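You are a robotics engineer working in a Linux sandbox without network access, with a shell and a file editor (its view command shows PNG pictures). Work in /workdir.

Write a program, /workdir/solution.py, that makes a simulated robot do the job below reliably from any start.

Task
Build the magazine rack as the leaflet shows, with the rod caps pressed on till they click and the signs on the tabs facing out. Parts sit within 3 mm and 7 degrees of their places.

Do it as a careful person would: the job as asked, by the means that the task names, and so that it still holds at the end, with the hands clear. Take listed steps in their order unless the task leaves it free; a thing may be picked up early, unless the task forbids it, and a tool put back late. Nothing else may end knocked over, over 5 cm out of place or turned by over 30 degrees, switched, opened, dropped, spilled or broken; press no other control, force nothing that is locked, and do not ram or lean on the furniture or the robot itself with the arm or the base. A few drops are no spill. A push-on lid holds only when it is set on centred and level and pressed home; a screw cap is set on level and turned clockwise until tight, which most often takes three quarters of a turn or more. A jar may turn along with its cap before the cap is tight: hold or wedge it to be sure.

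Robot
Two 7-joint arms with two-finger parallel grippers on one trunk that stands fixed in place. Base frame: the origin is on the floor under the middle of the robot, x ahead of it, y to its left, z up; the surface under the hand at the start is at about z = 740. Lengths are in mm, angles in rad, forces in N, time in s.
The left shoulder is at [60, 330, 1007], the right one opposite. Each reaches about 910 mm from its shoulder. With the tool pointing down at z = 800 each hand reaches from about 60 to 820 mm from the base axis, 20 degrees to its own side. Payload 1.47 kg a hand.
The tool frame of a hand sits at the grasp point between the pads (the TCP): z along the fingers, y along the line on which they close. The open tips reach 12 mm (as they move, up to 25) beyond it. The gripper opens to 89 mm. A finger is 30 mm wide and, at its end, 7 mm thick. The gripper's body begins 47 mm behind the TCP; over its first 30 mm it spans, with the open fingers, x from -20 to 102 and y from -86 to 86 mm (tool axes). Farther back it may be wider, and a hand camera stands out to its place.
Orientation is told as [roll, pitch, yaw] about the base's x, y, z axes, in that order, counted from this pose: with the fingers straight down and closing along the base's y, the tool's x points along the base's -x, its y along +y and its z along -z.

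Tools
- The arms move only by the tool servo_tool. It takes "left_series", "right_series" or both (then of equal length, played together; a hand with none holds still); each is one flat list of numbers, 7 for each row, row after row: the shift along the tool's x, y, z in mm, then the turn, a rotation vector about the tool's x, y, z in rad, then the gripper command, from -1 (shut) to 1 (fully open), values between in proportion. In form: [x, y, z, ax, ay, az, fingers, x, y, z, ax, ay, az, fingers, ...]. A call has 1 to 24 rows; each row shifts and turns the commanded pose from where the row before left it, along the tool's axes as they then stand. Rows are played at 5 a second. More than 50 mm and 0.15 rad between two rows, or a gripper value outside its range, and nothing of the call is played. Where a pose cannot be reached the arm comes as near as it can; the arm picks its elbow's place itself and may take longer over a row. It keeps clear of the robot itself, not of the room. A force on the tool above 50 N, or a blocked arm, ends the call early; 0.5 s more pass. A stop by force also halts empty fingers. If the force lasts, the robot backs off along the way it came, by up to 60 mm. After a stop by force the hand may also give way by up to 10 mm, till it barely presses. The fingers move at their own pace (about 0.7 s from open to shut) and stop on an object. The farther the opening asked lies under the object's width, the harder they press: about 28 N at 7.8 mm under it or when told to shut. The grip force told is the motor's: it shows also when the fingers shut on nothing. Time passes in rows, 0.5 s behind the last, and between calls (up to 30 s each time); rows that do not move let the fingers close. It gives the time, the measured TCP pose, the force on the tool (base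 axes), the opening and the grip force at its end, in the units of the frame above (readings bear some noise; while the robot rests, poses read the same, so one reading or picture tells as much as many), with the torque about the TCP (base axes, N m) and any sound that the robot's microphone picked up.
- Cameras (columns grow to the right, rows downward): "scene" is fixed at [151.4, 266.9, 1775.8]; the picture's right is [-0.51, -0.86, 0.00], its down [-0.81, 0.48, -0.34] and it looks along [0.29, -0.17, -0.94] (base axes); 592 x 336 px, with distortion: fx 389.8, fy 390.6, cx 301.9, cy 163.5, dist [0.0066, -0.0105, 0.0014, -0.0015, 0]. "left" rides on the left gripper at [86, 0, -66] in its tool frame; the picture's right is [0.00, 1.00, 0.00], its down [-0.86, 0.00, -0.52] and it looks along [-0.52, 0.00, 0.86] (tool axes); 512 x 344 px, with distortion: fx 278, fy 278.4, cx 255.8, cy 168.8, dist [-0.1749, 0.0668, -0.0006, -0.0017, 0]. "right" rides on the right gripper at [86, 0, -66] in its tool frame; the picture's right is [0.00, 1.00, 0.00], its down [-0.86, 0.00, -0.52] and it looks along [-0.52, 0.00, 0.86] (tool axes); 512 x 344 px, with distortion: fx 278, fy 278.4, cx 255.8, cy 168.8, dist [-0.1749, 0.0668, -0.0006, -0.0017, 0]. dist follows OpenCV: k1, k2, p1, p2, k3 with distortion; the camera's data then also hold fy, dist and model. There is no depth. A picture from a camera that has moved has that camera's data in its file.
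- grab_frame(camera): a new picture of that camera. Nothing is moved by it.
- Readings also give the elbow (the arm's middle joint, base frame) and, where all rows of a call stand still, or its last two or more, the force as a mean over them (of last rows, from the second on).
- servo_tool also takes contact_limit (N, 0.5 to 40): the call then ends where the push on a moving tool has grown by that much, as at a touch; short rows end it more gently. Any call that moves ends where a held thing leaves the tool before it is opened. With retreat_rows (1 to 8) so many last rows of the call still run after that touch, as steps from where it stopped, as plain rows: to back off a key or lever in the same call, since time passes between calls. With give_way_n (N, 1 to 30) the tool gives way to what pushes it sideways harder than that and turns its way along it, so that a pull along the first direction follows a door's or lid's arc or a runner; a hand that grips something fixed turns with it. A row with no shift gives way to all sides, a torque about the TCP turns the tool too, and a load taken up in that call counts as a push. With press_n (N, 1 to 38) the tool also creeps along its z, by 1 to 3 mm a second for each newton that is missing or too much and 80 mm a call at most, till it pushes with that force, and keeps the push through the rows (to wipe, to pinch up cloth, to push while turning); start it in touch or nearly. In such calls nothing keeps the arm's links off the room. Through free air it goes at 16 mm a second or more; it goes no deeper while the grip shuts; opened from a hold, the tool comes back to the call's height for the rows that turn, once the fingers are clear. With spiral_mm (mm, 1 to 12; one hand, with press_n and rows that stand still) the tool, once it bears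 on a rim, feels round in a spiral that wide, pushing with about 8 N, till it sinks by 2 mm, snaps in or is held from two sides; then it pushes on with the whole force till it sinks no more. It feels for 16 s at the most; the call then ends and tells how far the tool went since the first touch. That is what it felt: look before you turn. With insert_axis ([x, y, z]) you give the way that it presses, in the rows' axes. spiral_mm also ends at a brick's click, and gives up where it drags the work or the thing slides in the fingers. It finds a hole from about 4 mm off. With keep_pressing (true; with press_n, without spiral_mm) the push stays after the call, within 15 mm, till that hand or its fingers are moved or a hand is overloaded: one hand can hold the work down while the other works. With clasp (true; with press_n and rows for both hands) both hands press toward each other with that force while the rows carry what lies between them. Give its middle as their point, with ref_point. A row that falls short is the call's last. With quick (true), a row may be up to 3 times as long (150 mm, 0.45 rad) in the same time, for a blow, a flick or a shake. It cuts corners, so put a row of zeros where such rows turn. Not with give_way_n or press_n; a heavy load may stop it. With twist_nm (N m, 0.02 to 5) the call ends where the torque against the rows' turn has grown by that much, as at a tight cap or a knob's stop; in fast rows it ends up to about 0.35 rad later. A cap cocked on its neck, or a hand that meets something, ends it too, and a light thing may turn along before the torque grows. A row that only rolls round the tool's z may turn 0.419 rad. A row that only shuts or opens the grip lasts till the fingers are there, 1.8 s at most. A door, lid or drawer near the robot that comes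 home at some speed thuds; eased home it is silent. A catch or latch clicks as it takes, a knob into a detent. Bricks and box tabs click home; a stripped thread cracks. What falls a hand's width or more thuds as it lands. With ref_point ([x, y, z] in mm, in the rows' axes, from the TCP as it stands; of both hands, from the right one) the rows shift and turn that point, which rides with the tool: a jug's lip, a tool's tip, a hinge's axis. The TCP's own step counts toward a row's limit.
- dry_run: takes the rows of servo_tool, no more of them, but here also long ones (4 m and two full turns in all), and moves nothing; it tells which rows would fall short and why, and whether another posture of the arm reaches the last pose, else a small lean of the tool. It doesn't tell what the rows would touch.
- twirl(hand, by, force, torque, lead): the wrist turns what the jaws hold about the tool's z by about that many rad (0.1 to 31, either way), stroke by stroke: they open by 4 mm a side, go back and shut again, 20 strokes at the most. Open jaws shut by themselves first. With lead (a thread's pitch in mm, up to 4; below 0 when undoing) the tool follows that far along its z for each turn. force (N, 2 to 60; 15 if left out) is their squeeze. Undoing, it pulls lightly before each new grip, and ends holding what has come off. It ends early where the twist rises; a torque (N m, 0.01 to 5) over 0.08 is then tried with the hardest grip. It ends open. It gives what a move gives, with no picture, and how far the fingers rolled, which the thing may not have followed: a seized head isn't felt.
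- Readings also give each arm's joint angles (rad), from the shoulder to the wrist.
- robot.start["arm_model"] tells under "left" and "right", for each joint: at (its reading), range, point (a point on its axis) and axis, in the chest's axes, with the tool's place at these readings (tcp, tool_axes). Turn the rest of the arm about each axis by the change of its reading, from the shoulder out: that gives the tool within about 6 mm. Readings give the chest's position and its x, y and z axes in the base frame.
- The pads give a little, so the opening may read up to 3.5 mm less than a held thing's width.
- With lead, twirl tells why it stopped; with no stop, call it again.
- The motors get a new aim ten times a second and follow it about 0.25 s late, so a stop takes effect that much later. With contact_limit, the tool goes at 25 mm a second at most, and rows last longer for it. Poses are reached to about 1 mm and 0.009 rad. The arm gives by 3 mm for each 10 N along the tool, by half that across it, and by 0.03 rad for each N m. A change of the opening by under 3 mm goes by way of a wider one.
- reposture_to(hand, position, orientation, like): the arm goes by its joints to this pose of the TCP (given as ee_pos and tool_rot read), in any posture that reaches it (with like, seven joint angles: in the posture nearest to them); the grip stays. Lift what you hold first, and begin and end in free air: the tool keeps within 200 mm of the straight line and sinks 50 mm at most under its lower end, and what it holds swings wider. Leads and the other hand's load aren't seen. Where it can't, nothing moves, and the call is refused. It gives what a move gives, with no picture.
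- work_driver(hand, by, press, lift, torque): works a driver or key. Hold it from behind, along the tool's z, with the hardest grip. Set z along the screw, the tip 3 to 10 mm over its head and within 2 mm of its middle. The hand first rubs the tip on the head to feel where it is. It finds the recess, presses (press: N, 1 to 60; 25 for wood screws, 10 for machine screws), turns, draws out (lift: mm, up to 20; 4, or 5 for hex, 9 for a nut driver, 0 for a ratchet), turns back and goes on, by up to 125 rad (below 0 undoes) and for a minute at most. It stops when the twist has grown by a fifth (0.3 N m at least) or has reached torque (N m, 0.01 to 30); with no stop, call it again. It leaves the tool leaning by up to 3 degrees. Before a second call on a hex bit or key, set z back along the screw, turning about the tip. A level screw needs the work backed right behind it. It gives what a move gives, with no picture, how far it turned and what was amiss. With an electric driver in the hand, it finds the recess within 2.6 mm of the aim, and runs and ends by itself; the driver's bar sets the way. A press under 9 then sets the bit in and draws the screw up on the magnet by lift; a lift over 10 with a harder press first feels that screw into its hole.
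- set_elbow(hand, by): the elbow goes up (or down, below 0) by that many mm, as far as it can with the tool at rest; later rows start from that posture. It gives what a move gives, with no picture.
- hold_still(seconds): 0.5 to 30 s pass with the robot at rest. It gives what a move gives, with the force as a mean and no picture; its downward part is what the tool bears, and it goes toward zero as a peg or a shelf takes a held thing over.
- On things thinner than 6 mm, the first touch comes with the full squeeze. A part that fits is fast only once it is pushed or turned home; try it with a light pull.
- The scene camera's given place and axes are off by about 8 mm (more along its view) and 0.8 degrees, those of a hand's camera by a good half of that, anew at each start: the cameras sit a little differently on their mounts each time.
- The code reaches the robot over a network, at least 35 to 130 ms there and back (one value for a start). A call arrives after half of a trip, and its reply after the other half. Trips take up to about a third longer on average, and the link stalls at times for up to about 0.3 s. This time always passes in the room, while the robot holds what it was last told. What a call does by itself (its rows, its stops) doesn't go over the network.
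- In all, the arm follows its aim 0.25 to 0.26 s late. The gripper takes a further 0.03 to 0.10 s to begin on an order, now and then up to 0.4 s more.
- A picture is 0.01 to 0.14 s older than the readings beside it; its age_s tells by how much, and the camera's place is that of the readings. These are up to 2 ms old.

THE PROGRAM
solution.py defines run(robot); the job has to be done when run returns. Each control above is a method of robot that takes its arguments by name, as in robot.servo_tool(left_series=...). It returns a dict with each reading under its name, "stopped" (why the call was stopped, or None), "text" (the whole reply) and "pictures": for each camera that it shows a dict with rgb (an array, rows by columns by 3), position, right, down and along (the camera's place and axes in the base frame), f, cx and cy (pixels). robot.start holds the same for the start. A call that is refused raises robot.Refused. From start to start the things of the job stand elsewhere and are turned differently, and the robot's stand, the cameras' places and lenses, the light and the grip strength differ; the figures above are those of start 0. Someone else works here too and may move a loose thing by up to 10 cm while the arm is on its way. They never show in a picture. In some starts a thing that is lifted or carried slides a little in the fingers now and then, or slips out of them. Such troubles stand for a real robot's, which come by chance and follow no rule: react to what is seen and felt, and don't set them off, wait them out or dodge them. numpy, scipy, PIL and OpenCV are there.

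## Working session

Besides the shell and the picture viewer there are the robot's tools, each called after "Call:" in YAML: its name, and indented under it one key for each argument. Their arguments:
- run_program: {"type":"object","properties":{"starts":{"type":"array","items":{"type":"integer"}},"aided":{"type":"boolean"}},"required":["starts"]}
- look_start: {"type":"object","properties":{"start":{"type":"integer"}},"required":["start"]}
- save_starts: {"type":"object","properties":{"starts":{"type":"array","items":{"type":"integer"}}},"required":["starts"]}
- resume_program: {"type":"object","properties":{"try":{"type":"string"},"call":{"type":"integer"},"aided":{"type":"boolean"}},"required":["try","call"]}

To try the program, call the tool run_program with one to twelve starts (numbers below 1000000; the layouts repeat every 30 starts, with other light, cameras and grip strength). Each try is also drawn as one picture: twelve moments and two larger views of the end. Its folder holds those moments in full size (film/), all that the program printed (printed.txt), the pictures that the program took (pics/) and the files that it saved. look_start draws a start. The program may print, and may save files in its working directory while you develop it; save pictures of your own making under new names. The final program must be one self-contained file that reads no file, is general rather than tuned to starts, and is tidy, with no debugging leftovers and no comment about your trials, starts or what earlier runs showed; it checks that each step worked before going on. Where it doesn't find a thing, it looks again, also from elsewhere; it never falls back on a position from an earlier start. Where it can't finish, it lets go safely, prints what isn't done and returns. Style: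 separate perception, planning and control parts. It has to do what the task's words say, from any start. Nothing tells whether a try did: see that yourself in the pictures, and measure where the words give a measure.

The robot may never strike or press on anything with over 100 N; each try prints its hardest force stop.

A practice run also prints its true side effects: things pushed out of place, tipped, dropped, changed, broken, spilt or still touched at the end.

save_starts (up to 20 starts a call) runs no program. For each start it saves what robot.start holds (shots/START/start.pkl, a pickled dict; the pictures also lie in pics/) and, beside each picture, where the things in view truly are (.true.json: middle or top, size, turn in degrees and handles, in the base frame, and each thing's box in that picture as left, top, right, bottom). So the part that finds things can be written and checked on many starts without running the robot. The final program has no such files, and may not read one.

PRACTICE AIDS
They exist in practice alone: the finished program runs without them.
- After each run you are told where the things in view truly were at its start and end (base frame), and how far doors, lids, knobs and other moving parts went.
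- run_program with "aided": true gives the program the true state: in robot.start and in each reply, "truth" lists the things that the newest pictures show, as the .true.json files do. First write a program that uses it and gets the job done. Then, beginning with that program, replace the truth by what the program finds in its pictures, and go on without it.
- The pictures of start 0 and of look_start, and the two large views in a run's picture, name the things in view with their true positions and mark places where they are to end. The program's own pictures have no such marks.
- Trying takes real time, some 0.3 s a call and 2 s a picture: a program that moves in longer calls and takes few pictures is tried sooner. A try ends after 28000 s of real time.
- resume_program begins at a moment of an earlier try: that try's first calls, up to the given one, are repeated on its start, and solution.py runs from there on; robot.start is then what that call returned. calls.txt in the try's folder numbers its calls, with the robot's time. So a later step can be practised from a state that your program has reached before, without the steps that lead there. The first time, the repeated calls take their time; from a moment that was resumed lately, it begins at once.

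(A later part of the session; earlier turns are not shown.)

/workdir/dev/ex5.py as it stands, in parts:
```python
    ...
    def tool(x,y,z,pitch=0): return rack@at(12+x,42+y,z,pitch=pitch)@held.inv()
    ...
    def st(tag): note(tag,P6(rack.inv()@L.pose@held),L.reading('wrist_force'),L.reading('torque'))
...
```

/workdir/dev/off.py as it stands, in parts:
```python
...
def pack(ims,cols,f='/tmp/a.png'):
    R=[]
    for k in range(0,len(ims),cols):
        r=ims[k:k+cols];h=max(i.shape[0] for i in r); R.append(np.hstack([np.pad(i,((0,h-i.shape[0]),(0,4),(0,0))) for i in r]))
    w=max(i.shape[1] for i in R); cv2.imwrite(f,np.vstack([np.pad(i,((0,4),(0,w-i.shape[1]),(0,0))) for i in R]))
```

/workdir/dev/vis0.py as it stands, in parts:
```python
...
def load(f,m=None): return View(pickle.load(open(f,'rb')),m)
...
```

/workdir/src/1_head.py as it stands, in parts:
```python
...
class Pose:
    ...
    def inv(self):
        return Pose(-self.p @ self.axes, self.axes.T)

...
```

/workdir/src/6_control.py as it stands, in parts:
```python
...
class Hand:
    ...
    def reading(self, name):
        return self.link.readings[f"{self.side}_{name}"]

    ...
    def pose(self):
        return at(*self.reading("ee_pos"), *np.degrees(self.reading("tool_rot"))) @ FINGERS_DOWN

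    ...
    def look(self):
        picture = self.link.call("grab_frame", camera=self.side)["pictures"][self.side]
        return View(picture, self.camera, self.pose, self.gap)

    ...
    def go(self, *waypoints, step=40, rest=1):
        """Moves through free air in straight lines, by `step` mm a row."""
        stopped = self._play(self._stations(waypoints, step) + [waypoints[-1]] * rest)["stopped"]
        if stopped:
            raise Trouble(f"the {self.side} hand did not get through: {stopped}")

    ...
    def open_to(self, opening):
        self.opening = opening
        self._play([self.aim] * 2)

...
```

```bash
cd /workdir; cat src/4_things.py src/5_plan.py src/6_control.py build.sh dev/hook.py dev/ex5.py
```

```text
# ---------------------------------------------------------------------------------------------
# Perception: the base and the calibration of the cameras on it
# ---------------------------------------------------------------------------------------------

def slot_rectangles():
    """(x, y, length, width) of the base's slots."""
    return ([(SLOT_X, k * SLOT_PITCH, *SLOT_SIZE) for k in range(-2, 3)]
            + [(TAB_SLOT_X, (k - 1.5) * SLOT_PITCH, *TAB_SLOT_SIZE) for k in range(4)])


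def rectangle_outline(x, y, length, width, sense, step):
    pieces = []
    for side in (-1, 1):
        dx, dy = length / 2 - 2, width / 2 - 2
        pieces.append(edge((x - dx, y + side * width / 2, 0), (x + dx, y + side * width / 2, 0),
                           (0, side * sense, 0), step[0]))
        pieces.append(edge((x + side * length / 2, y - dy, 0), (x + side * length / 2, y + dy, 0),
                           (side * sense, 0, 0), step[1]))
    return joined(pieces)


BASE_RIM = rectangle_outline(0, 0, *BASE_SIZE[:2], 1, (12, 8))
BASE_OUTLINE = joined([BASE_RIM, *(rectangle_outline(*slot, -1, (16, 5)) for slot in slot_rectangles())])
BASE_SHAPE = Shape(lambda eye: BASE_OUTLINE, BRIGHT)


def relief(grey, valid):
    """Brightness against that of the surroundings, so that shadows count for little."""
    level = np.log(np.maximum(grey, 0) + 10).astype(np.float32)
    weight = valid.astype(np.float32)
    around = cv2.GaussianBlur(level * weight, (0, 0), 4) / (cv2.GaussianBlur(weight, (0, 0), 4) + 1e-6)
    return np.clip(cv2.GaussianBlur(level, (0, 0), 0.7) - around, -0.3, 0.3) * weight


def base_pattern(yaw, cell):
    """The base as it looks from above when turned so."""
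    steps = span(184, cell / 2)
    x, y, _ = (at(yaw=yaw).inv() @ grid(steps, steps)).T
    grey = np.where((np.abs(x) < BASE_SIZE[0] / 2) & (np.abs(y) < BASE_SIZE[1] / 2), 170.0, 80.0)
    for slot_x, slot_y, length, width in slot_rectangles():
        grey[(np.abs(x - slot_x) < length / 2) & (np.abs(y - slot_y) < width / 2)] = 60
    grey = cv2.GaussianBlur(grey.reshape(len(steps), -1), (0, 0), 0.8)[::2, ::2]
    return relief(grey, np.ones_like(grey))


def find_base(view, height=MAT_Z + BASE_SIZE[2]):
    """Searches a whole picture for the base."""
    cell = 2.0
    xs, ys = view.pose.p[0] + span(420, cell), view.pose.p[1] + span(560, cell)
    colours, valid = view.from_above(at(z=height), xs, ys)
    picture = relief(colours @ BRIGHT, valid)
    best = Found(Pose(), -np.inf)
    for yaw in span(45, 1.5):
        pattern = base_pattern(yaw, cell)
        match = cv2.matchTemplate(picture, pattern, cv2.TM_CCORR)
        row, column = np.array(np.unravel_index(match.argmax(), match.shape)) + len(pattern) // 2
        if match.max() > best.quality:
            best = Found(at(xs[row], ys[column], height, yaw=yaw), match.max())
    return fit([view], BASE_SHAPE, best.pose, (5, 5, 8, 0.5, 0.5, 2))


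def calibrate(views, rack):
    """Finds the cameras' mounting errors and the base's pose from pictures of the base from several sides."""
    cameras = list(dict.fromkeys(view.camera for view in views))
    on_rim = (np.arange(len(BASE_OUTLINE.points)) < len(BASE_RIM.points)).astype(int)
    level = at(*rack.p, yaw=rack.yaw)
    slack = np.r_[20, 20, 10, 5e-4, 5e-4, 0.05, np.tile([6, 6, 6, 0.01, 0.01, 0.01, 0.4, 0.4], len(cameras))]
    values = np.r_[np.zeros(6), *(np.r_[camera.mount_error, 0, 0] for camera in cameras)]

    def share_of(trial, camera):
        return trial[6:].reshape(-1, 8)[cameras.index(camera)]

    def apply():
        for camera in cameras:
            camera.mount_error = share_of(values, camera)[:6]
        for view in views:
            view.update()

    def misses(trial):
        points = level.nudged(trial) @ BASE_OUTLINE.points
        result = []
        for view, (pixels, normal, found, _) in zip(views, edges):
            own = share_of(trial, view.camera)
            projected = view.project(points, (view.tool @ CAMERA_MOUNT).nudged(own))
            result.append((((projected - pixels) * normal).sum(1) + own[6 + on_rim])[found])
        return np.concatenate(result)

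    apply()
    rough = [next(search([view], BASE_SHAPE, [rack], grid(span(14, 1), span(14, 1)))).pose for view in views]
    poses = [fit([view], BASE_SHAPE, pose, (5, 5, 8, 1, 1, 1)).pose for view, pose in zip(views, rough)]
    for reach in (2.5, 2.5, 2, 1.5):
        edges = [nearby_edges(view, BASE_OUTLINE.placed(pose), BRIGHT, reach) for view, pose in zip(views, poses)]
        for softness in (3, 1, 0.3):
            values = solve(misses, values, slack, softness, worth=150 * len(views))
        apply()
        poses = [level.nudged(values)] * len(views)
    shown = sum(shown.sum() for *_, shown in edges)
    return Found(poses[0], np.sum(np.abs(misses(values)) < 0.7) / max(shown, 1))


# ---------------------------------------------------------------------------------------------
# Perception: boards
# ---------------------------------------------------------------------------------------------

def plate_vertices(plate):
    return np.array([(x, side * plate.thickness / 2, z) for x, z in plate.outline for side in (-1, 1)], float)


def top_edge_shape(plate):
    """The narrow upper face of a standing board, which shows even among other boards."""
    top = plate.outline[2:-2]
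    half = plate.thickness / 2
    pieces = [edge((a[0], side * half, a[1]), (b[0], side * half, b[1]), (0, side, 0), 8)
              for a, b in zip(top, top[1:]) for side in (-1, 1)]
    outline = joined(pieces)
    return Shape(lambda eye: outline, BRIGHT)


def face_shape(plate, step):
    """The face of a flat part that is turned toward the eye."""
    def outline(eye):
        y = np.sign(eye[1]) * plate.thickness / 2
        corners = plate.outline
        return joined([edge((a[0], y, a[1]), (b[0], y, b[1]), unit(np.array([b[1] - a[1], 0, a[0] - b[0]])), step)
                       for a, b in zip(corners, corners[1:] + corners[:1])])
    return Shape(outline)


# ---------------------------------------------------------------------------------------------
# Planning: poses of the tool
# ---------------------------------------------------------------------------------------------

SHOULDERS = {"left": np.array([60.0, 330.0]), "right": np.array([60.0, -330.0])}
CAMERA_DIP = 58.8                  # how far the camera looks below the level when the fingers point down


def tool_at(place, yaw, lean=0.0):
    """Fingers down, with the camera looking toward the yaw; a lean swings both that way."""
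    return at(*place, pitch=-lean, yaw=yaw) @ FINGERS_DOWN


def viewpoint(target, distance, yaw, dip):
    """The tool's pose from which its camera looks at a point."""
    axes = (tool_at((0, 0, 0), yaw, CAMERA_DIP - dip) @ CAMERA_MOUNT).axes
    return Pose(np.array(target) - distance * axes[:, 2], axes) @ CAMERA_MOUNT.inv()


def upright_posture(side, tool):
    """Rough joint angles for a pose, with the elbow over the line from the shoulder to the hand."""
    dx, dy = tool.p[:2] - SHOULDERS[side]
    azimuth = np.arctan2(dy, dx)
    wrist = (2 * np.pi + np.pi * 0 - np.radians(tool.yaw) + (azimuth if side == "right" else -azimuth)) % (2 * np.pi) - np.pi
    if side == "left":
        wrist = (np.radians(tool.yaw) - azimuth) % (2 * np.pi) - np.pi
    return [float(azimuth if side == "right" else -azimuth), 0.0, 0.0, 2.0, 0.0, 1.1, float(wrist)]


# ---------------------------------------------------------------------------------------------
# Control: the hands
# ---------------------------------------------------------------------------------------------

class Link:
    """The robot, with its newest readings."""

    def __init__(self, robot):
        self.robot = robot
        self.readings = dict(robot.start)

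    def call(self, tool, **arguments):
        try:
            reply = getattr(self.robot, tool)(**arguments)
        except self.robot.Refused as refusal:
            raise Trouble(f"the robot refused {tool}: {refusal}") from refusal
        self.readings.update(reply)
        return reply


class Hand:
    """One arm with its gripper and camera."""

    MAX_ROWS = 24

    def __init__(self, link, side):
        self.link, self.side = link, side
        self.camera = Camera()
        self.aim = self.pose
        self.opening = FULL_GAP

    def reading(self, name):
        return self.link.readings[f"{self.side}_{name}"]

    @property
    def pose(self):
        return at(*self.reading("ee_pos"), *np.degrees(self.reading("tool_rot"))) @ FINGERS_DOWN

    @property
    def gap(self):
        return self.reading("finger_gap")

    def look(self):
        picture = self.link.call("grab_frame", camera=self.side)["pictures"][self.side]
        return View(picture, self.camera, self.pose, self.gap)

    def _play(self, stations, **options):
        """Runs through poses, one to a row. Gives the last reply."""
        grip = 2 * self.opening / FULL_GAP - 1
        for first in range(0, len(stations), self.MAX_ROWS):
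            series = []
            for station in stations[first:first + self.MAX_ROWS]:
                series += [*map(float, self.aim.step_to(station)), float(grip)]
                self.aim = station
            reply = self.link.call("servo_tool", **{f"{self.side}_series": series}, **options)
            if reply["stopped"] or np.linalg.norm(self.pose.p - self.aim.p) > 10:
                self.aim = self.pose
                return dict(reply, stopped=reply["stopped"] or "out of reach")
        return reply

    def _stations(self, waypoints, step):
        stations, start = [], self.aim
        for waypoint in waypoints:
            way = start.step_to(waypoint)
            count = max(1, int(np.ceil(max(np.linalg.norm(way[:3]) / step,
                                           np.linalg.norm(way[3:]) / min(0.14, step / 150)))))
            stations += [start.nudged(way * (k + 1) / count) for k in range(count)]
            start = waypoint
        return stations

    def go(self, *waypoints, step=40, rest=1):
        """Moves through free air in straight lines, by `step` mm a row."""
        stopped = self._play(self._stations(waypoints, step) + [waypoints[-1]] * rest)["stopped"]
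        if stopped:
            raise Trouble(f"the {self.side} hand did not get through: {stopped}")

    def feel(self, *waypoints, limit, step):
        """Moves until the push on the hand has grown by the limit. Tells whether it met something."""
        return bool(self._play(self._stations(waypoints, step), contact_limit=limit)["stopped"])

    def trim(self, target, point=(0, 0, 0), within=0.25, tries=4):
        """Corrects the joints' friction until a point that rides with the tool is where the target has it."""
        for attempt in range(tries):
            miss = target @ point - self.pose @ point
            askew = rotvec_of(target.axes @ self.pose.axes.T)
            if np.linalg.norm(miss) < within and np.linalg.norm(askew) < 0.006:
                break
            gain = 1.0 if attempt == 0 else 0.7
            turned = rotation(gain * askew * (np.linalg.norm(askew) > 0.003)) @ self.aim.axes
            self.go(Pose(self.aim @ point + gain * miss - turned @ point, turned), rest=0)
        self.aim = target

    def open_to(self, opening):
        self.opening = opening
        self._play([self.aim] * 2)

    def swing_to(self, target):
        """Goes to a pose by the joints and takes a posture with the elbow up."""
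        angles = Rotation.from_matrix(target.axes @ FINGERS_DOWN.axes).as_euler("xyz")
        reply = self.link.call("reposture_to", hand=self.side, position=target.p.tolist(),
                               orientation=angles.tolist(), like=upright_posture(self.side, target))
        self.aim = self.pose
        if reply["stopped"]:
            raise Trouble(f"the {self.side} arm was stopped: {reply['stopped']}")


#!/bin/bash
# build.sh [experiment]  -> solution.py with dev hooks
if [ -n "$1" ]; then cat src/[1-8]*.py "$1" dev/hook.py > solution.py; else cat src/[1-9]*.py dev/hook.py > solution.py; fi
python3 -m py_compile solution.py


# ===== development hooks =====
import pickle as _pk, sys as _sys
np.set_printoptions(precision=2, suppress=True, linewidth=200)
def P6(p): return np.r_[p.p, Rotation.from_matrix(p.axes).as_euler('xyz', degrees=True)].round(2)
_LOG = []
class _Spy:
    def __init__(s, r):
        s.old = _pk.load(open(f'/workdir/runs/{RESUME[0]}/log.pk', 'rb'))[:RESUME[1] + 1] if 'RESUME' in globals() else []
        s._r = r; s.start = s.old[0][2] if s.old else r.start; s.Refused = r.Refused; _LOG.append(('start', {}, s.start)); s.f = open('trace.txt', 'w')
    def __getattr__(s, n):
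        def call(**k):
            if len(_LOG) < len(s.old):
                o = s.old[len(_LOG)]; assert o[0] == n, ('replay differs', len(_LOG), o[0], n)
                _LOG.append(o)
                if isinstance(o[2], str): raise s.Refused(o[2])
                return o[2]
            try: rep = getattr(s._r, n)(**k)
            except s.Refused as e:
                _LOG.append((n, k, str(e))); print(len(_LOG) - 1, n, 'REFUSED', e, file=s.f, flush=True); raise
            _LOG.append((n, k, rep))
            hs = [h for h in ('left', 'right') if h + '_series' in k or k.get('hand') == h]
            o = {a: b for a, b in k.items() if 'series' not in a and a not in ('position', 'orientation', 'like', 'hand')}
            line = f"{len(_LOG)-1} {n[:5]} {o or ''}"
            for h in hs:
                if h + '_ee_pos' in rep:
                    line += f" t{rep['time_s']} {h[0]} n{len(k.get(h+'_series',[]))//7} {rep[h+'_ee_pos']} {np.degrees(rep[h+'_tool_rot']).round(1)} F{rep[h+'_wrist_force']} T{rep[h+'_torque']} g{rep[h+'_finger_gap']} e{rep[h+'_elbow'][2]:.0f}"
            ex = [l for l in rep.get('text', '').split('\n') if not l.startswith(('left_', 'right_', 'chest', 'time_s', 'taken', 'left joints', 'right joints'))]
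            print(line, *ex, file=s.f, flush=True)
            return rep
        return call
def note(*a):
    print(f'[{len(_LOG)-1}]', *a, file=_NOTES, flush=True)
_NOTES = open('notes.txt', 'w') if 'OFFLINE' not in globals() else _sys.stdout
_run = run
def run(robot):
    try: _run(_Spy(robot))
    finally: _pk.dump(_LOG, open('log.pk', 'wb'))
def run(robot):
    link=Link(robot); L=Hand(link,'left'); R=Hand(link,'right')
    R.swing_to(tool_at((400,-400,1080),120))
    L.swing_to(viewpoint((450,130,770),430,180,80))
    L.go(L.aim)
    v=L.look(); f=find_base(v); rack=f.pose; note('base',P6(rack),f.quality)
    V=[v]
    for t,d,y,dip in (((50,-70,0),300,180,55),((-50,50,0),270,180,85),((0,0,0),330,270,85),((0,30,0),330,235,55),((0,-30,0),330,115,70)):
        L.go(rack@viewpoint(t,d,y,dip),rest=2); V.append(L.look())
    f=calibrate(V,rack); rack=f.pose; note('cal',P6(rack),f.quality,L.camera.mount_error*[1,1,1,1e3,1e3,1e3])
    L.go(rack@tool_at((0,100,300),180))
    for y in (210,320):
        L.go(rack@viewpoint((0,y,110),270,180,80),rest=2); L.look()
    for t,d,y,dip in (((0,0,0),330,170,85),((50,-50,0),300,130,60),((-50,0,0),300,90,85),((0,0,0),330,90,45)):
        R.go(rack@viewpoint(t,d,y,dip),rest=2); V.append(R.look())
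    f=calibrate(V,rack); rack=f.pose; note('cal',P6(rack),f.quality,L.camera.mount_error*[1,1,1,1e3,1e3,1e3],R.camera.mount_error*[1,1,1,1e3,1e3,1e3])
    R.go(rack@viewpoint((12,42,60),310,90,30))
    L.opening=22
    L.go(rack@tool_at((0,163,200),180),rest=2); L.look()
    L.go(rack@tool_at((0,163,145),180)); L.trim(L.aim)
    note(L.feel(rack@tool_at((0,163,110),180),limit=5,step=4))
    L.open_to(0)
    L.go(rack@tool_at((0,163,160),180),step=15)
    L.go(rack@tool_at((12,42,160),180),step=30,rest=2)
    L.look(); v=R.look()
    held=Pose((0,0,130),FINGERS_DOWN.axes)@at(yaw=180)
    f=fit([v],face_shape(DIVIDER,6),L.pose@held,(3,.5,3,.3,2,.3)); note('held',P6((L.pose@held).inv()@f.pose),f.quality)
    g=fit([v],BASE_SHAPE,rack,(2,2,.2,0,0,1)); note('rack',P6(rack.inv()@g.pose),g.quality)
    held=L.pose.inv()@f.pose
    def tool(x,y,z,pitch=0): return rack@at(12+x,42+y,z,pitch=pitch)@held.inv()
    L.go(tool(0,0,4),step=10)
    for k in range(5):
        note('miss',P6(tool(0,0,4).inv()@L.pose)); L.trim(tool(0,0,4),held.p,tries=1)
    note('miss',P6(tool(0,0,4).inv()@L.pose))
    R.look()
    t=L.feel(tool(0,0,-18),limit=3,step=1); note(t,P6(rack.inv()@L.pose@held))
    L.go(L.aim,rest=3); note(P6(rack.inv()@L.pose@held))
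    R.look(); L.look()

    def st(tag): note(tag,P6(rack.inv()@L.pose@held),L.reading('wrist_force'),L.reading('torque'))
    for z in (-4,-6,-8,-10,-12,-14,-16,-18):
        L.go(tool(0,0,z),step=2,rest=4); st(z)
        if L.reading('wrist_force')[2]>10: break
    R.look()
    for dx,dy in ((0,1.5),(0,-1.5),(1.5,0),(-1.5,0),(0,3),(3,0)):
        L.go(tool(0,0,4),step=4)
        L.go(tool(dx,dy,3),rest=0); L.trim(tool(dx,dy,3),held.p,tries=2); st(('at',dx,dy))
        for z in (-1,-3,-5,-8):
            L.go(tool(dx,dy,z),step=2,rest=4); st(z)
            if L.reading('wrist_force')[2]>6: break
    R.look()
RESUME=('008_start3',52)
```

```bash
cd /workdir; tail -55 runs/009_start3/trace.txt | cut -c1-230; ls runs/009_start3 runs/009_start3/pics runs/009_start3/film; cat dev/off.py dev/mont.py dev/kin.py
```

```text
53 servo  t76.6 l n5 [477.0, 102.5, 895.6] [   0.2    0.5 -180. ] F[-2.4, -0.7, 1.0] T[-0.03, 0.05, -0.05] g6.0 e1294
54 servo  t78.2 l n5 [476.6, 101.9, 895.1] [   0.1    0.7 -179.9] F[-6.3, -0.4, 6.0] T[0.05, -0.06, 0.05] g6.0 e1294
55 servo  t80.1 l n6 [476.0, 101.8, 894.9] [   0.1    0.9 -179.9] F[-8.7, 0.8, 8.7] T[0.07, -0.08, 0.02] g6.0 e1294
56 servo  t81.9 l n6 [475.6, 102.2, 893.8] [   0.1    0.8 -179.9] F[-9.4, 1.4, 9.3] T[0.09, -0.03, 0.02] g6.0 e1294
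57 servo  t83.6 l n5 [474.7, 101.2, 892.1] [  -0.1    0.6 -180. ] F[-13.0, 0.7, 11.8] T[0.13, 0.07, 0.07] g6.0 e1294
58 grab_ {'camera': 'right'}
59 servo  t85.4 l n5 [477.5, 102.6, 902.7] [   0.1    0.6 -179.9] F[-0.3, -0.4, -2.1] T[0.01, 0.03, 0.0] g6.0 e1294
60 servo  t86.2 l n1 [477.8, 104.3, 901.4] [   0.2    0.6 -179.9] F[0.0, 0.6, -1.8] T[-0.01, 0.04, -0.02] g6.0 e1295
61 servo  t87.1 l n1 [477.6, 104.2, 901.3] [   0.2    0.6 -179.9] F[-0.6, 0.3, -1.5] T[-0.01, 0.01, -0.02] g6.0 e1295
62 servo  t87.9 l n1 [476.9, 103.5, 900.9] [   0.2    0.5 -179.9] F[-0.3, -0.5, 0.1] T[0.04, 0.2, -0.02] g6.0 e1295
63 servo  t89.8 l n6 [477.7, 103.7, 899.7] [   0.2    0.1 -179.9] F[0.7, 0.0, 2.3] T[0.01, 0.34, -0.01] g6.0 e1293
64 servo  t91.6 l n6 [478.4, 103.4, 897.8] [   0.2    0.2 -179.9] F[1.8, 0.7, 3.1] T[0.02, 0.29, -0.04] g6.0 e1293
65 servo  t93.5 l n6 [478.5, 103.3, 897.3] [   0.2    0.3 -179.9] F[1.3, 0.1, 5.2] T[0.05, 0.27, 0.0] g6.0 e1293
66 servo  t95.3 l n6 [478.4, 103.0, 897.3] [   0.2    0.5 -179.9] F[-0.1, 1.1, 11.3] T[0.11, 0.29, 0.0] g6.0 e1296
67 servo  t97.0 l n5 [476.1, 102.6, 901.8] [   0.2    0.6 -179.9] F[0.8, 0.6, -0.8] T[-0.03, -0.02, 0.0] g6.0 e1292
68 servo  t97.8 l n1 [476.4, 100.7, 901.2] [   0.1    0.5 -179.9] F[-0.5, 0.1, -1.3] T[-0.02, 0.0, 0.02] g6.0 e1293
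69 servo  t98.7 l n1 [477.5, 101.5, 900.9] [   0.2    0.5 -179.9] F[0.8, -0.3, -1.0] T[-0.01, 0.01, -0.02] g6.0 e1298
70 servo  t99.5 l n1 [477.4, 101.3, 900.9] [   0.1    0.6 -179.9] F[0.4, 0.2, -1.1] T[0.03, 0.0, -0.01] g6.0 e1298
71 servo  t101.6 l n7 [477.1, 101.4, 897.3] [   0.1    0.5 -179.9] F[0.0, -0.3, -0.5] T[-0.03, 0.08, 0.01] g6.0 e1294
72 servo  t103.4 l n6 [477.3, 101.3, 897.3] [   0.2    0.5 -179.9] F[0.2, 0.1, 1.9] T[-0.01, 0.03, -0.03] g6.0 e1294
73 servo  t105.3 l n6 [477.6, 100.8, 897.4] [   0.     0.5 -179.9] F[-1.4, 0.9, 8.4] T[0.1, 0.11, -0.01] g6.0 e1293
74 servo  t106.7 l n4 [477.1, 102.4, 902.5] [   0.1    0.6 -179.9] F[-0.5, 0.5, -0.5] T[0.01, 0.04, -0.02] g6.0 e1292
75 servo  t107.6 l n1 [478.7, 102.3, 901.3] [   0.2    0.5 -179.9] F[0.2, -0.6, -0.8] T[0.05, 0.0, 0.01] g6.0 e1294
76 servo  t109.6 l n7 [478.6, 102.3, 897.3] [   0.1    0.6 -179.9] F[0.5, 0.3, -1.0] T[0.02, -0.01, -0.02] g6.0 e1292
77 servo  t111.5 l n6 [478.5, 102.3, 896.2] [   0.1    0.6 -179.9] F[0.2, -0.2, 1.2] T[-0.01, -0.06, -0.03] g6.0 e1292
78 servo  t113.1 l n5 [478.0, 102.0, 895.7] [   0.1    0.8 -179.9] F[-3.3, 1.3, 2.5] T[0.05, -0.11, 0.0] g6.0 e1292
79 servo  t115.0 l n6 [477.1, 101.4, 894.6] [   0.    1. -180.] F[-6.3, 0.5, 7.7] T[0.1, -0.17, 0.04] g6.0 e1292
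80 servo  t116.6 l n5 [477.8, 102.5, 902.2] [   0.2    0.6 -179.9] F[-0.1, -0.2, -0.7] T[-0.02, -0.02, 0.02] g6.0 e1296
81 servo  t117.5 l n1 [475.9, 102.9, 901.5] [   0.2    0.6 -179.9] F[-0.3, 0.3, -0.6] T[-0.03, 0.01, -0.03] g6.0 e1294
82 servo  t118.3 l n1 [475.6, 101.6, 901.3] [   0.1    0.5 -179.9] F[-0.5, -0.9, -1.3] T[0.0, -0.04, -0.03] g6.0 e1294
83 servo  t119.2 l n1 [476.0, 103.1, 900.9] [   0.2    0.6 -179.9] F[-0.2, -0.3, -1.7] T[-0.01, 0.01, -0.02] g6.0 e1295
84 servo  t121.0 l n6 [475.6, 103.0, 897.5] [   0.2    0.5 -179.9] F[0.5, -0.8, -0.3] T[-0.03, -0.01, 0.01] g6.0 e1292
85 servo  t122.9 l n6 [475.8, 102.0, 895.3] [   0.1    0.7 -180. ] F[1.7, 0.3, -0.6] T[0.07, -0.11, -0.05] g6.0 e1293
86 servo  t124.5 l n5 [476.2, 102.1, 893.2] [   0.3    0.6 -180. ] F[0.1, 0.4, -1.1] T[0.07, -0.14, -0.05] g6.0 e1292
87 servo  t126.4 l n6 [476.2, 102.7, 890.2] [   0.4    0.6 -179.9] F[1.5, -0.9, -0.6] T[0.04, -0.14, 0.0] g6.0 e1292
88 servo  t128.0 l n5 [477.4, 102.6, 902.0] [   0.5    0.3 -179.9] F[-0.3, -0.2, -1.5] T[0.03, -0.02, -0.03] g6.0 e1296
89 servo  t128.9 l n1 [477.8, 105.6, 900.5] [   0.5    0.3 -179.9] F[-0.2, 0.0, -0.4] T[0.02, -0.01, 0.0] g6.0 e1294
90 servo  t129.7 l n1 [476.4, 105.9, 901.2] [   0.1    0.7 -179.9] F[-0.3, -0.5, -0.2] T[-0.02, 0.02, 0.02] g6.0 e1296
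91 servo  t130.6 l n1 [476.8, 105.6, 901.7] [   0.1    0.7 -179.9] F[-0.4, 0.0, -0.6] T[0.0, 0.0, 0.01] g6.0 e1296
92 servo  t132.7 l n7 [477.4, 104.9, 898.0] [   0.1    0.5 -180. ] F[0.0, -1.2, -0.8] T[0.0, 0.08, -0.06] g6.0 e1293
93 servo  t134.3 l n5 [478.2, 104.9, 897.4] [   0.1    0.2 -179.9] F[0.5, -0.2, 2.9] T[0.01, 0.31, -0.02] g6.0 e1292
94 servo  t136.2 l n6 [478.1, 105.1, 897.3] [   0.2    0.3 -179.9] F[-0.5, 0.2, 4.7] T[-0.01, 0.32, -0.02] g6.0 e1292
95 servo  t138.0 l n6 [477.9, 104.4, 897.0] [   0.     0.5 -180. ] F[-2.3, 0.4, 10.8] T[0.11, 0.3, 0.0] g6.0 e1292
96 servo  t139.7 l n5 [478.0, 102.0, 902.6] [   0.1    0.7 -179.9] F[0.6, -0.6, -1.0] T[0.05, 0.02, 0.04] g6.0 e1293
97 servo  t140.5 l n1 [480.9, 101.8, 902.0] [   0.1    0.7 -179.9] F[0.3, -0.4, -1.4] T[-0.01, 0.0, -0.01] g6.0 e1296
98 servo  t141.4 l n1 [480.2, 102.8, 900.6] [   0.4    0.3 -179.9] F[-1.3, -0.6, -1.3] T[-0.01, -0.03, 0.02] g6.0 e1291
99 servo  t142.2 l n1 [480.3, 102.9, 901.9] [   0.4    0.3 -179.9] F[-0.5, -0.6, -1.5] T[0.02, 0.0, 0.02] g6.0 e1292
100 servo  t144.1 l n6 [480.1, 102.9, 898.1] [   0.4    0.3 -179.9] F[0.0, -0.4, -0.5] T[-0.02, 0.02, 0.02] g6.0 e1295
101 servo  t145.7 l n5 [480.2, 102.8, 897.3] [   0.4    0.6 -180. ] F[1.1, -0.6, 1.7] T[0.0, -0.34, -0.02] g6.0 e1295
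102 servo  t147.6 l n6 [480.4, 102.1, 897.1] [   0.2    0.6 -179.9] F[-1.3, 0.7, 6.2] T[0.06, 0.04, -0.01] g6.0 e1293
103 grab_ {'camera': 'right'}
runs/009_start3:
calls.txt
film
film.png
log.pk
notes.txt
pics
printed.txt
solution.py
trace.txt

runs/009_start3/film:
00_0s.png
01_14s.png
02_27s.png
03_44s.png
04_56s.png
05_66s.png
06_77s.png
07_87s.png
08_99s.png
09_117s.png
10_133s.png
11_148s.png

runs/009_start3/pics:
065_left.json
065_left.png
073_right.json
073_right.png
127_right.json
127_right.png
# offline helpers
import glob,pickle,sys,time,os
exec(''.join(open(f).read() for f in sorted(glob.glob('/workdir/src/[1-9]*.py'))))
np.set_printoptions(precision=2,suppress=True,linewidth=200)
def P6(p): return np.r_[p.p,Rotation.from_matrix(p.axes).as_euler('xyz',degrees=True)].round(2)
def oldview(f,cam,h):
    p=pickle.load(open(f,'rb'));r=p['read']
    return View(p,cam,at(*r[h+'_ee_pos'],*np.degrees(r[h+'_tool_rot']))@FINGERS_DOWN,r[h+'_finger_gap'])
def draw(v,items=(),s=2,gam=.7,crop=None,label=''):
    im=(255*(np.clip(v.rgb,0,255)/255)**gam).astype(np.uint8)[...,::-1].copy(); im[v.free==0,0]=90
    im=cv2.resize(im,None,fx=s,fy=s,interpolation=cv2.INTER_CUBIC);allp=[]
    for k,(sh,po) in enumerate(items):
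        px=v.project(sh.placed(po,v).points);allp.append(px)
        for u in ((px+.5)*s-.5): cv2.circle(im,(int(u[0]*16),int(u[1]*16)),12,[(0,255,0),(255,255,0),(255,0,255)][k%3],-1,cv2.LINE_AA,4)
    if crop and allp:
        a=np.concatenate(allp);lo=np.maximum(a.min(0)-crop,0)*s;hi=(a.max(0)+crop)*s; im=im[int(lo[1]):int(hi[1]),int(lo[0]):int(hi[0])].copy()
    if im.size==0: im=np.zeros((20,20,3),np.uint8)
    cv2.putText(im,str(label),(2,12),0,.45,(0,255,255))
    return im
def pack(ims,cols,f='/tmp/a.png'):
    R=[]
    for k in range(0,len(ims),cols):
        r=ims[k:k+cols];h=max(i.shape[0] for i in r); R.append(np.hstack([np.pad(i,((0,h-i.shape[0]),(0,4),(0,0))) for i in r]))
    w=max(i.shape[1] for i in R); cv2.imwrite(f,np.vstack([np.pad(i,((0,4),(0,w-i.shape[1]),(0,0))) for i in R]))
import sys,pickle,numpy as np,cv2
# mont.py out cols scale rot files...
out,cols,sc,rot=sys.argv[1],int(sys.argv[2]),float(sys.argv[3]),int(sys.argv[4])
ims=[]
for f in sys.argv[5:]:
    im=pickle.load(open(f,'rb'))['rgb'][...,::-1] if f.endswith('.pkl') else cv2.imread(f)
    if rot: im=im[::-1,::-1]
    im=cv2.resize(np.ascontiguousarray(im),None,fx=sc,fy=sc,interpolation=cv2.INTER_CUBIC if sc>1 else cv2.INTER_AREA)
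    cv2.putText(im,f.split('/')[-1][:-4],(4,14),0,0.5,(0,255,255),1)
    ims.append(im)
h=max(i.shape[0] for i in ims);w=max(i.shape[1] for i in ims)
W=np.zeros((h*((len(ims)+cols-1)//cols),w*cols,3),np.uint8)
for k,i in enumerate(ims): W[k//cols*h:k//cols*h+i.shape[0],k%cols*w:k%cols*w+i.shape[1]]=i
cv2.imwrite(out,W)
import numpy as np, pickle
from scipy.spatial.transform import Rotation as Rot
from scipy.optimize import least_squares
R0=np.diag([-1.,1.,-1.])
def rpy(r=0,p=0,y=0): return Rot.from_euler('xyz',[r,p,y]).as_matrix()@R0
def deg(r=0,p=0,y=0): return rpy(*np.radians([r,p,y]))
class Kin:
    def __init__(s,start,h):
        m=start['arm_model'][h]; c=np.array(start['chest position'])
        s.q0=np.array(m['at']); s.rng=np.array(m['range']); s.pt=np.array(m['point'])+c
        s.ax=np.array(m['axis']); s.ax/=np.linalg.norm(s.ax,axis=1)[:,None]
        s.tcp=np.array(m['tcp'])+c; s.R=Rot.from_matrix(np.array(m['tool_axes']).T).as_matrix()
    def fk(s,q):
        R=np.eye(3);t=np.zeros(3);P=[];A=[]
        for i in range(7):
            P.append(R@s.pt[i]+t);A.append(R@s.ax[i])
            Q=Rot.from_rotvec(s.ax[i]*(q[i]-s.q0[i])).as_matrix()
            t=t+R@(s.pt[i]-Q@s.pt[i]);R=R@Q
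        return R@s.tcp+t,R@s.R,np.array(P),np.array(A)
    def ik(s,p,R,q,w=1.):
        def f(q):
            a,b,P,A=s.fk(q)
            return np.r_[a-p,300*Rot.from_matrix(b@R.T).as_rotvec(),w*0.01*(1400-P[3,2]),w*20*np.maximum(0,np.maximum(q-s.rng[:,1],s.rng[:,0]-q)+0.3)]
        r=least_squares(f,np.clip(q,s.rng[:,0]+.01,s.rng[:,1]-.01),bounds=(s.rng[:,0],s.rng[:,1]))
        return r.x,np.linalg.norm(r.fun[:6]),s.fk(r.x)[2]
if __name__=='__main__':
    np.set_printoptions(precision=2,suppress=True,linewidth=200)
    st=pickle.load(open('shots/0/start.pkl','rb'))
    K={h:Kin(st,h) for h in ('left','right')}
    for s in range(1,30,3):
        d=pickle.load(open(f'shots/{s}/start.pkl','rb'))
        for h in K: print(s,h,K[h].fk(d[h+'_joint angles'])[0]-d[h+'_ee_pos'],d[h+'_joint angles'],d[h+'_elbow'])
    def best(h,p,R):
        o=[]
        for j7 in (-2.5,0,2.5):
          for j1 in (-.8,0,.8):
            q,e,P=K[h].ik(np.array(p,float),R,np.array([j1,-.2,0,1.5,0,1.4,j7]))
            o.append((round(e/3),-P[3,2],q,P))
        o.sort(key=lambda x:x[:2]); return f'err {o[0][0]*3} q {o[0][2]} elbow {o[0][3][3].round()} wrist {o[0][3][4].round()}'
    for B in ([415,210],[465,10],[515,160],[415,60]):
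        x,y=B; print(B)
        for n,h,p,R in [('brd','left',[x,y+355,874],deg(0,0,180)),('brdup','left',[x,y+355,1080],deg(0,0,180)),('slot','left',[x,y-84,880],deg(0,0,180)),
            ('rod','right',[x+120,y-360,780],deg(0,-15,90)),('rodin','right',[x+125,y-100,850],deg(0,-15,90)),('rodin','right',[x-100,y-100,850],deg(0,-15,90)),
            ('cap','left',[x-25,y-299,775],deg(0,0,-90)),('capon','left',[x-100,y+100,850],deg(0,0,-90)),('capon','left',[x+125,y+100,850],deg(0,0,-90)),
            ('tabR','right',[x-110,y-354,790],deg(0,-20,0)),('tabR','right',[x-135,y+63,800],deg(0,-20,0)),('tabL','left',[x-110,y-354,790],deg(0,-20,0)),('tabL','left',[x-135,y+63,800],deg(0,-20,0))]:
            print('  ',n,h,p,best(h,p,R))
```

```bash
cd /workdir; python3 - <<'E'
s=open('dev/ex5.py').read()
s=s.replace("            if L.reading('wrist_force')[2]>6: break\n    R.look()\n","""            if L.reading('wrist_force')[2]>6: break
        if dx==-1.5: break
    for z in (-10,-12,-14,-16,-18,-20,-22):
        L.go(tool(-1,-.3,z),step=2,rest=4); st(z)
        if L.reading('wrist_force')[2]>14: break
    R.look()
    z0=(rack.inv()@L.pose@held).p[2]
    for dz in (0,1,2,3,0,-2):
        L.go(tool(-1,-.3,z0+dz),step=2,rest=4); st(('dz',dz))
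    L.go(tool(-1,-.3,z0),step=2,rest=2)
    L.open_to(22); L.go(L.aim,rest=3); R.look(); L.look()
    for dy in (6,9,12,15,18,0):
        L.go(tool(-1,dy,z0),step=2,rest=4); st(('dy',dy)); L.look()
    L.go(tool(0,0,80)); R.look()
""").replace("RESUME=('008_start3',52)","RESUME=('009_start3',87)")
open('dev/ex6.py','w').write(s)
E
./build.sh dev/ex6.py
```

```text
(no output)
```

Call:
resume_program:
  try: "009_start3"
  call: 87

```text
start 3: the program ran to its end; ended at 171 s after 32 calls; force stops 0; side effects: none; picture: runs/010_start3/film.png
truly, at the start (base frame, mm): end board middle [465.0, 367.0, 829.0], turned -90.0 degrees; divider middle [465.0, 415.0, 811.0], turned -90.0 degrees; divider middle [465.0, 319.0, 811.0], turned -90.0 degrees; divider middle [465.0, 223.0, 811.0], turned -90.0 degrees; end board middle [465.0, 271.0, 829.0], turned -90.0 degrees; tie rod middle [516.0, -205.0, 767.0], turned 0.0 degrees; tie rod middle [586.0, -205.0, 767.0], turned 0.0 degrees; season tab middle [355.0, -231.0, 769.0], turned -90.0 degrees; season tab middle [355.0, -105.0, 769.0], turned -90.0 degrees; season tab middle [355.0, -294.0, 769.0], turned -90.0 degrees; season tab middle [355.0, -168.0, 769.0], turned -90.0 degrees; rod cap middle [440.0, -159.0, 760.0], turned -90.0 degrees; rod cap middle [440.0, -239.0, 760.0], turned -90.0 degrees; rack base middle [465.0, 60.0, 759.0], turned -90.0 degrees; rack project board middle [465.0, 60.0, 754.0], turned -90.0 degrees; rack leaflet middle [784.0, 187.0, 873.0], turned -93.0 degrees
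truly, at the end (base frame, mm): end board middle [465.0, 367.0, 829.0], turned -90.0 degrees; divider middle [465.0, 415.0, 811.0], turned -90.0 degrees; divider middle [465.0, 319.0, 811.0], turned -90.0 degrees; divider middle [477.0, 102.0, 821.0], turned -90.0 degrees; end board middle [465.0, 271.0, 829.0], turned -90.0 degrees; tie rod middle [516.0, -205.0, 767.0], turned 0.0 degrees; tie rod middle [586.0, -205.0, 767.0], turned 0.0 degrees; season tab middle [355.0, -231.0, 769.0], turned -90.0 degrees; season tab middle [355.0, -105.0, 769.0], turned -90.0 degrees; season tab middle [355.0, -294.0, 769.0], turned -90.0 degrees; season tab middle [355.0, -168.0, 769.0], turned -90.0 degrees; rod cap middle [440.0, -159.0, 760.0], turned -90.0 degrees; rod cap middle [440.0, -239.0, 760.0], turned -90.0 degrees; rack base middle [465.0, 60.0, 759.0], turned -90.0 degrees; rack project board middle [465.0, 60.0, 754.0], turned -90.0 degrees; rack leaflet middle [784.0, 187.0, 873.0], turned -93.0 degrees
```

```bash
cd /workdir; tail -22 runs/010_start3/notes.txt; grep -v "e12[0-9][0-9]$" runs/010_start3/trace.txt | cut -c1-250 | tail
```

```text
[84] -1 [10.38 42.56 -0.72  0.11 -0.01 -0.05] [0.5, -0.8, -0.3] [-0.03, -0.01, 0.01]
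[85] -3 [10.97 41.69 -2.92  0.16 -0.18 -0.11] [1.7, 0.3, -0.6] [0.07, -0.11, -0.05]
[86] -5 [11.11 41.4  -5.02 -0.01 -0.07 -0.11] [0.1, 0.4, -1.1] [0.07, -0.14, -0.05]
[87] -8 [11.24 41.74 -8.02 -0.12 -0.13 -0.05] [1.5, -0.9, -0.6] [0.04, -0.14, 0.0]
[88] -10 [10.92 41.5  -9.72 -0.01  0.1  -0.17] [1.4, 0.6, -0.8] [0.05, -0.13, 0.05]
[89] -12 [ 10.93  41.44 -11.01  -0.12   0.28  -0.17] [0.7, -0.3, 1.9] [0.03, 0.1, -0.06]
[90] -14 [ 10.93  41.4  -11.02  -0.01   0.28  -0.17] [-1.6, 1.4, 6.6] [0.17, 0.17, -0.01]
[91] -16 [ 11.03  41.23 -10.92   0.05   0.28  -0.17] [-2.0, 1.2, 8.0] [0.14, 0.16, -0.03]
[92] -18 [ 11.23  40.9  -10.92  -0.01   0.28  -0.17] [-3.0, 1.3, 12.1] [0.13, 0.25, -0.04]
[93] -20 [ 11.66  40.63 -11.12   0.05   0.22  -0.17] [-3.8, 1.9, 16.5] [0.25, 0.3, -0.02]
[95] ('dz', 0) [ 11.41  41.34 -11.12  -0.12   0.1   -0.17] [0.6, 0.6, 0.0] [0.06, -0.07, 0.01]
[96] ('dz', 1) [ 11.41  41.44 -10.62  -0.12   0.1   -0.17] [-0.1, -0.3, -1.7] [0.02, -0.02, -0.02]
[97] ('dz', 2) [11.48 41.66 -9.02  0.11 -0.01 -0.17] [0.4, 0.8, -1.4] [0.09, -0.12, -0.06]
[98] ('dz', 3) [11.68 41.34 -8.22 -0.12 -0.01 -0.17] [0.9, 0.1, -1.7] [0.03, -0.11, -0.01]
[99] ('dz', 0) [ 11.42  41.24 -10.62  -0.12   0.1   -0.17] [0.4, 0.0, -1.5] [0.0, -0.03, -0.05]
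[100] ('dz', -2) [ 11.46  41.24 -11.02  -0.12   0.22  -0.17] [-0.2, 0.6, 2.7] [0.05, -0.02, 0.01]
[106] ('dy', 6) [ 10.61  47.83 -11.12   0.05   0.1   -0.17] [0.0, -0.3, 0.5] [-0.04, 0.04, 0.02]
[108] ('dy', 9) [ 10.91  50.73 -11.32   0.05   0.1   -0.17] [0.1, -0.3, -0.5] [0.03, 0.0, 0.01]
[110] ('dy', 12) [ 11.31  53.83 -11.22   0.05   0.1   -0.17] [-0.1, 0.5, 0.3] [0.01, 0.0, 0.0]
[112] ('dy', 15) [ 10.61  56.63 -11.32   0.05   0.1   -0.17] [-0.2, -0.6, 0.2] [0.0, 0.01, 0.02]
[114] ('dy', 18) [ 10.71  58.44 -11.62  -0.12   0.1   -0.17] [-0.5, -3.1, -0.6] [-0.08, -0.01, 0.0]
[116] ('dy', 0) [ 11.01  41.63 -11.42   0.05   0.1   -0.17] [-0.3, 0.8, -0.4] [-0.01, 0.01, 0.0]
94 grab_ {'camera': 'right'}
104 grab_ {'camera': 'right'}
105 grab_ {'camera': 'left'}
107 grab_ {'camera': 'left'}
109 grab_ {'camera': 'left'}
111 grab_ {'camera': 'left'}
113 grab_ {'camera': 'left'}
115 grab_ {'camera': 'left'}
117 grab_ {'camera': 'left'}
119 grab_ {'camera': 'right'}
```

View /workdir/runs/010_start3/film.png

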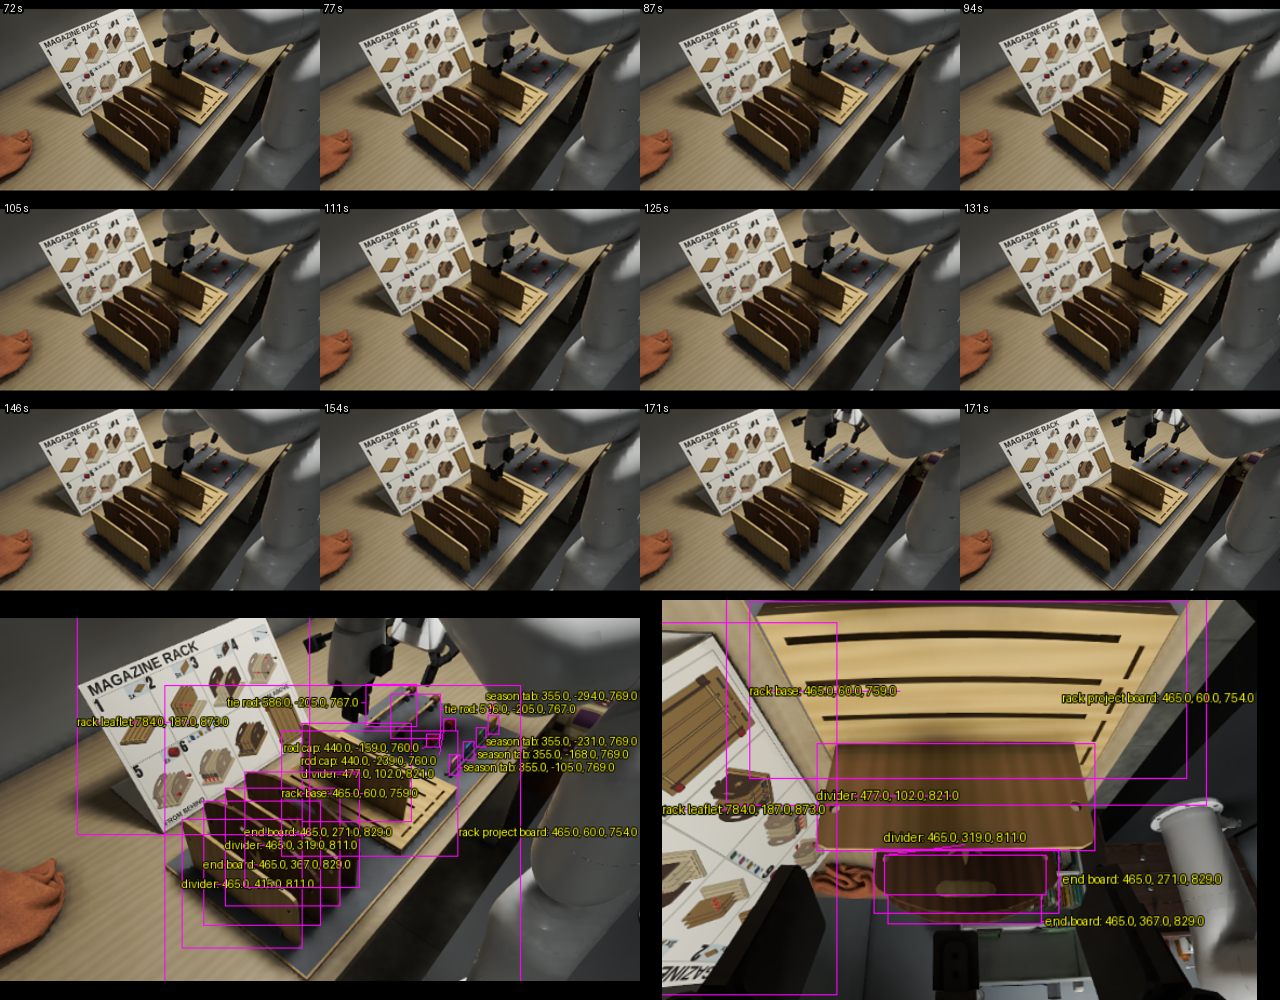

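```bash
cd /workdir; cat > /tmp/t.py <<'E'
exec(open('/workdir/dev/off.py').read())
log=pickle.load(open('/workdir/runs/010_start3/log.pk','rb'))
ims=[]
for i in (105,107,109,111,113,115,117):
    ims.append(np.ascontiguousarray(log[i][2]['pictures']['left']['rgb'][:,130:380,::-1]))
pack(ims,4)
for i in (93,100): print(log[i][2]['text'])
E
python3 /tmp/t.py
```

```text
time_s: 140.4
left_ee_pos: [477.4, 101.2, 887.1]
left_tool_rot: [0.004, 0.005, -3.142]
left_wrist_force: [-3.8, 1.9, 16.5]
left_mean force: [-4.59, 1.97, 16.5]
left_torque: [0.25, 0.3, -0.02]
left_finger_gap: 6.2
left_finger_force: 27.2
left_joint angles: [0.204, 0.119, 0.304, 2.149, -0.045, 0.873, 0.534]
left_elbow: [141.2, 294.9, 1291.7]
right_ee_pos: [477.0, -58.5, 969.1]
right_tool_rot: [0.004, -0.504, 1.571]
right_wrist_force: [-0.6, -0.4, -0.7]
right_mean force: [0.14, 0.13, -0.1]
right_torque: [-0.01, -0.03, -0.01]
right_finger_gap: 88.9
right_finger_force: 0.1
right_joint angles: [-0.038, -0.037, 0.445, 2.168, 0.627, 0.899, 1.606]
right_elbow: [99.8, -309.7, 1302.3]
left joints allow a turn about the tool's z of: [3.665, -2.443]
chest position: [-0.3, -0.1, 1007.0]
chest axes: [[1.0, 0.0, 0.0004], [0.0, 1.0, 0.0], [-0.0004, 0.0, 1.0]]
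time_s: 151.6
left_ee_pos: [477.2, 102.2, 887.2]
left_tool_rot: [0.007, 0.005, -3.142]
left_wrist_force: [-0.2, 0.6, 2.7]
left_mean force: [-0.25, 0.41, 2.16]
left_torque: [0.05, -0.02, 0.01]
left_finger_gap: 6.2
left_finger_force: 26.8
left_joint angles: [0.202, 0.115, 0.302, 2.154, -0.042, 0.871, 0.531]
left_elbow: [136.9, 298.0, 1294.1]
right_ee_pos: [477.3, -58.4, 969.0]
right_tool_rot: [0.004, -0.504, 1.571]
right_wrist_force: [0.3, 0.0, 0.0]
right_mean force: [-0.01, -0.04, -0.14]
right_torque: [-0.02, 0.05, -0.02]
right_finger_gap: 88.9
right_finger_force: 0.1
right_joint angles: [-0.038, -0.037, 0.445, 2.168, 0.627, 0.899, 1.606]
right_elbow: [99.8, -309.7, 1302.3]
left joints allow a turn about the tool's z of: [3.665, -2.443]
chest position: [-0.0, -0.1, 1007.0]
chest axes: [[1.0, 0.0, 0.0001], [0.0, 1.0, 0.0], [-0.0001, 0.0, 1.0]]
```

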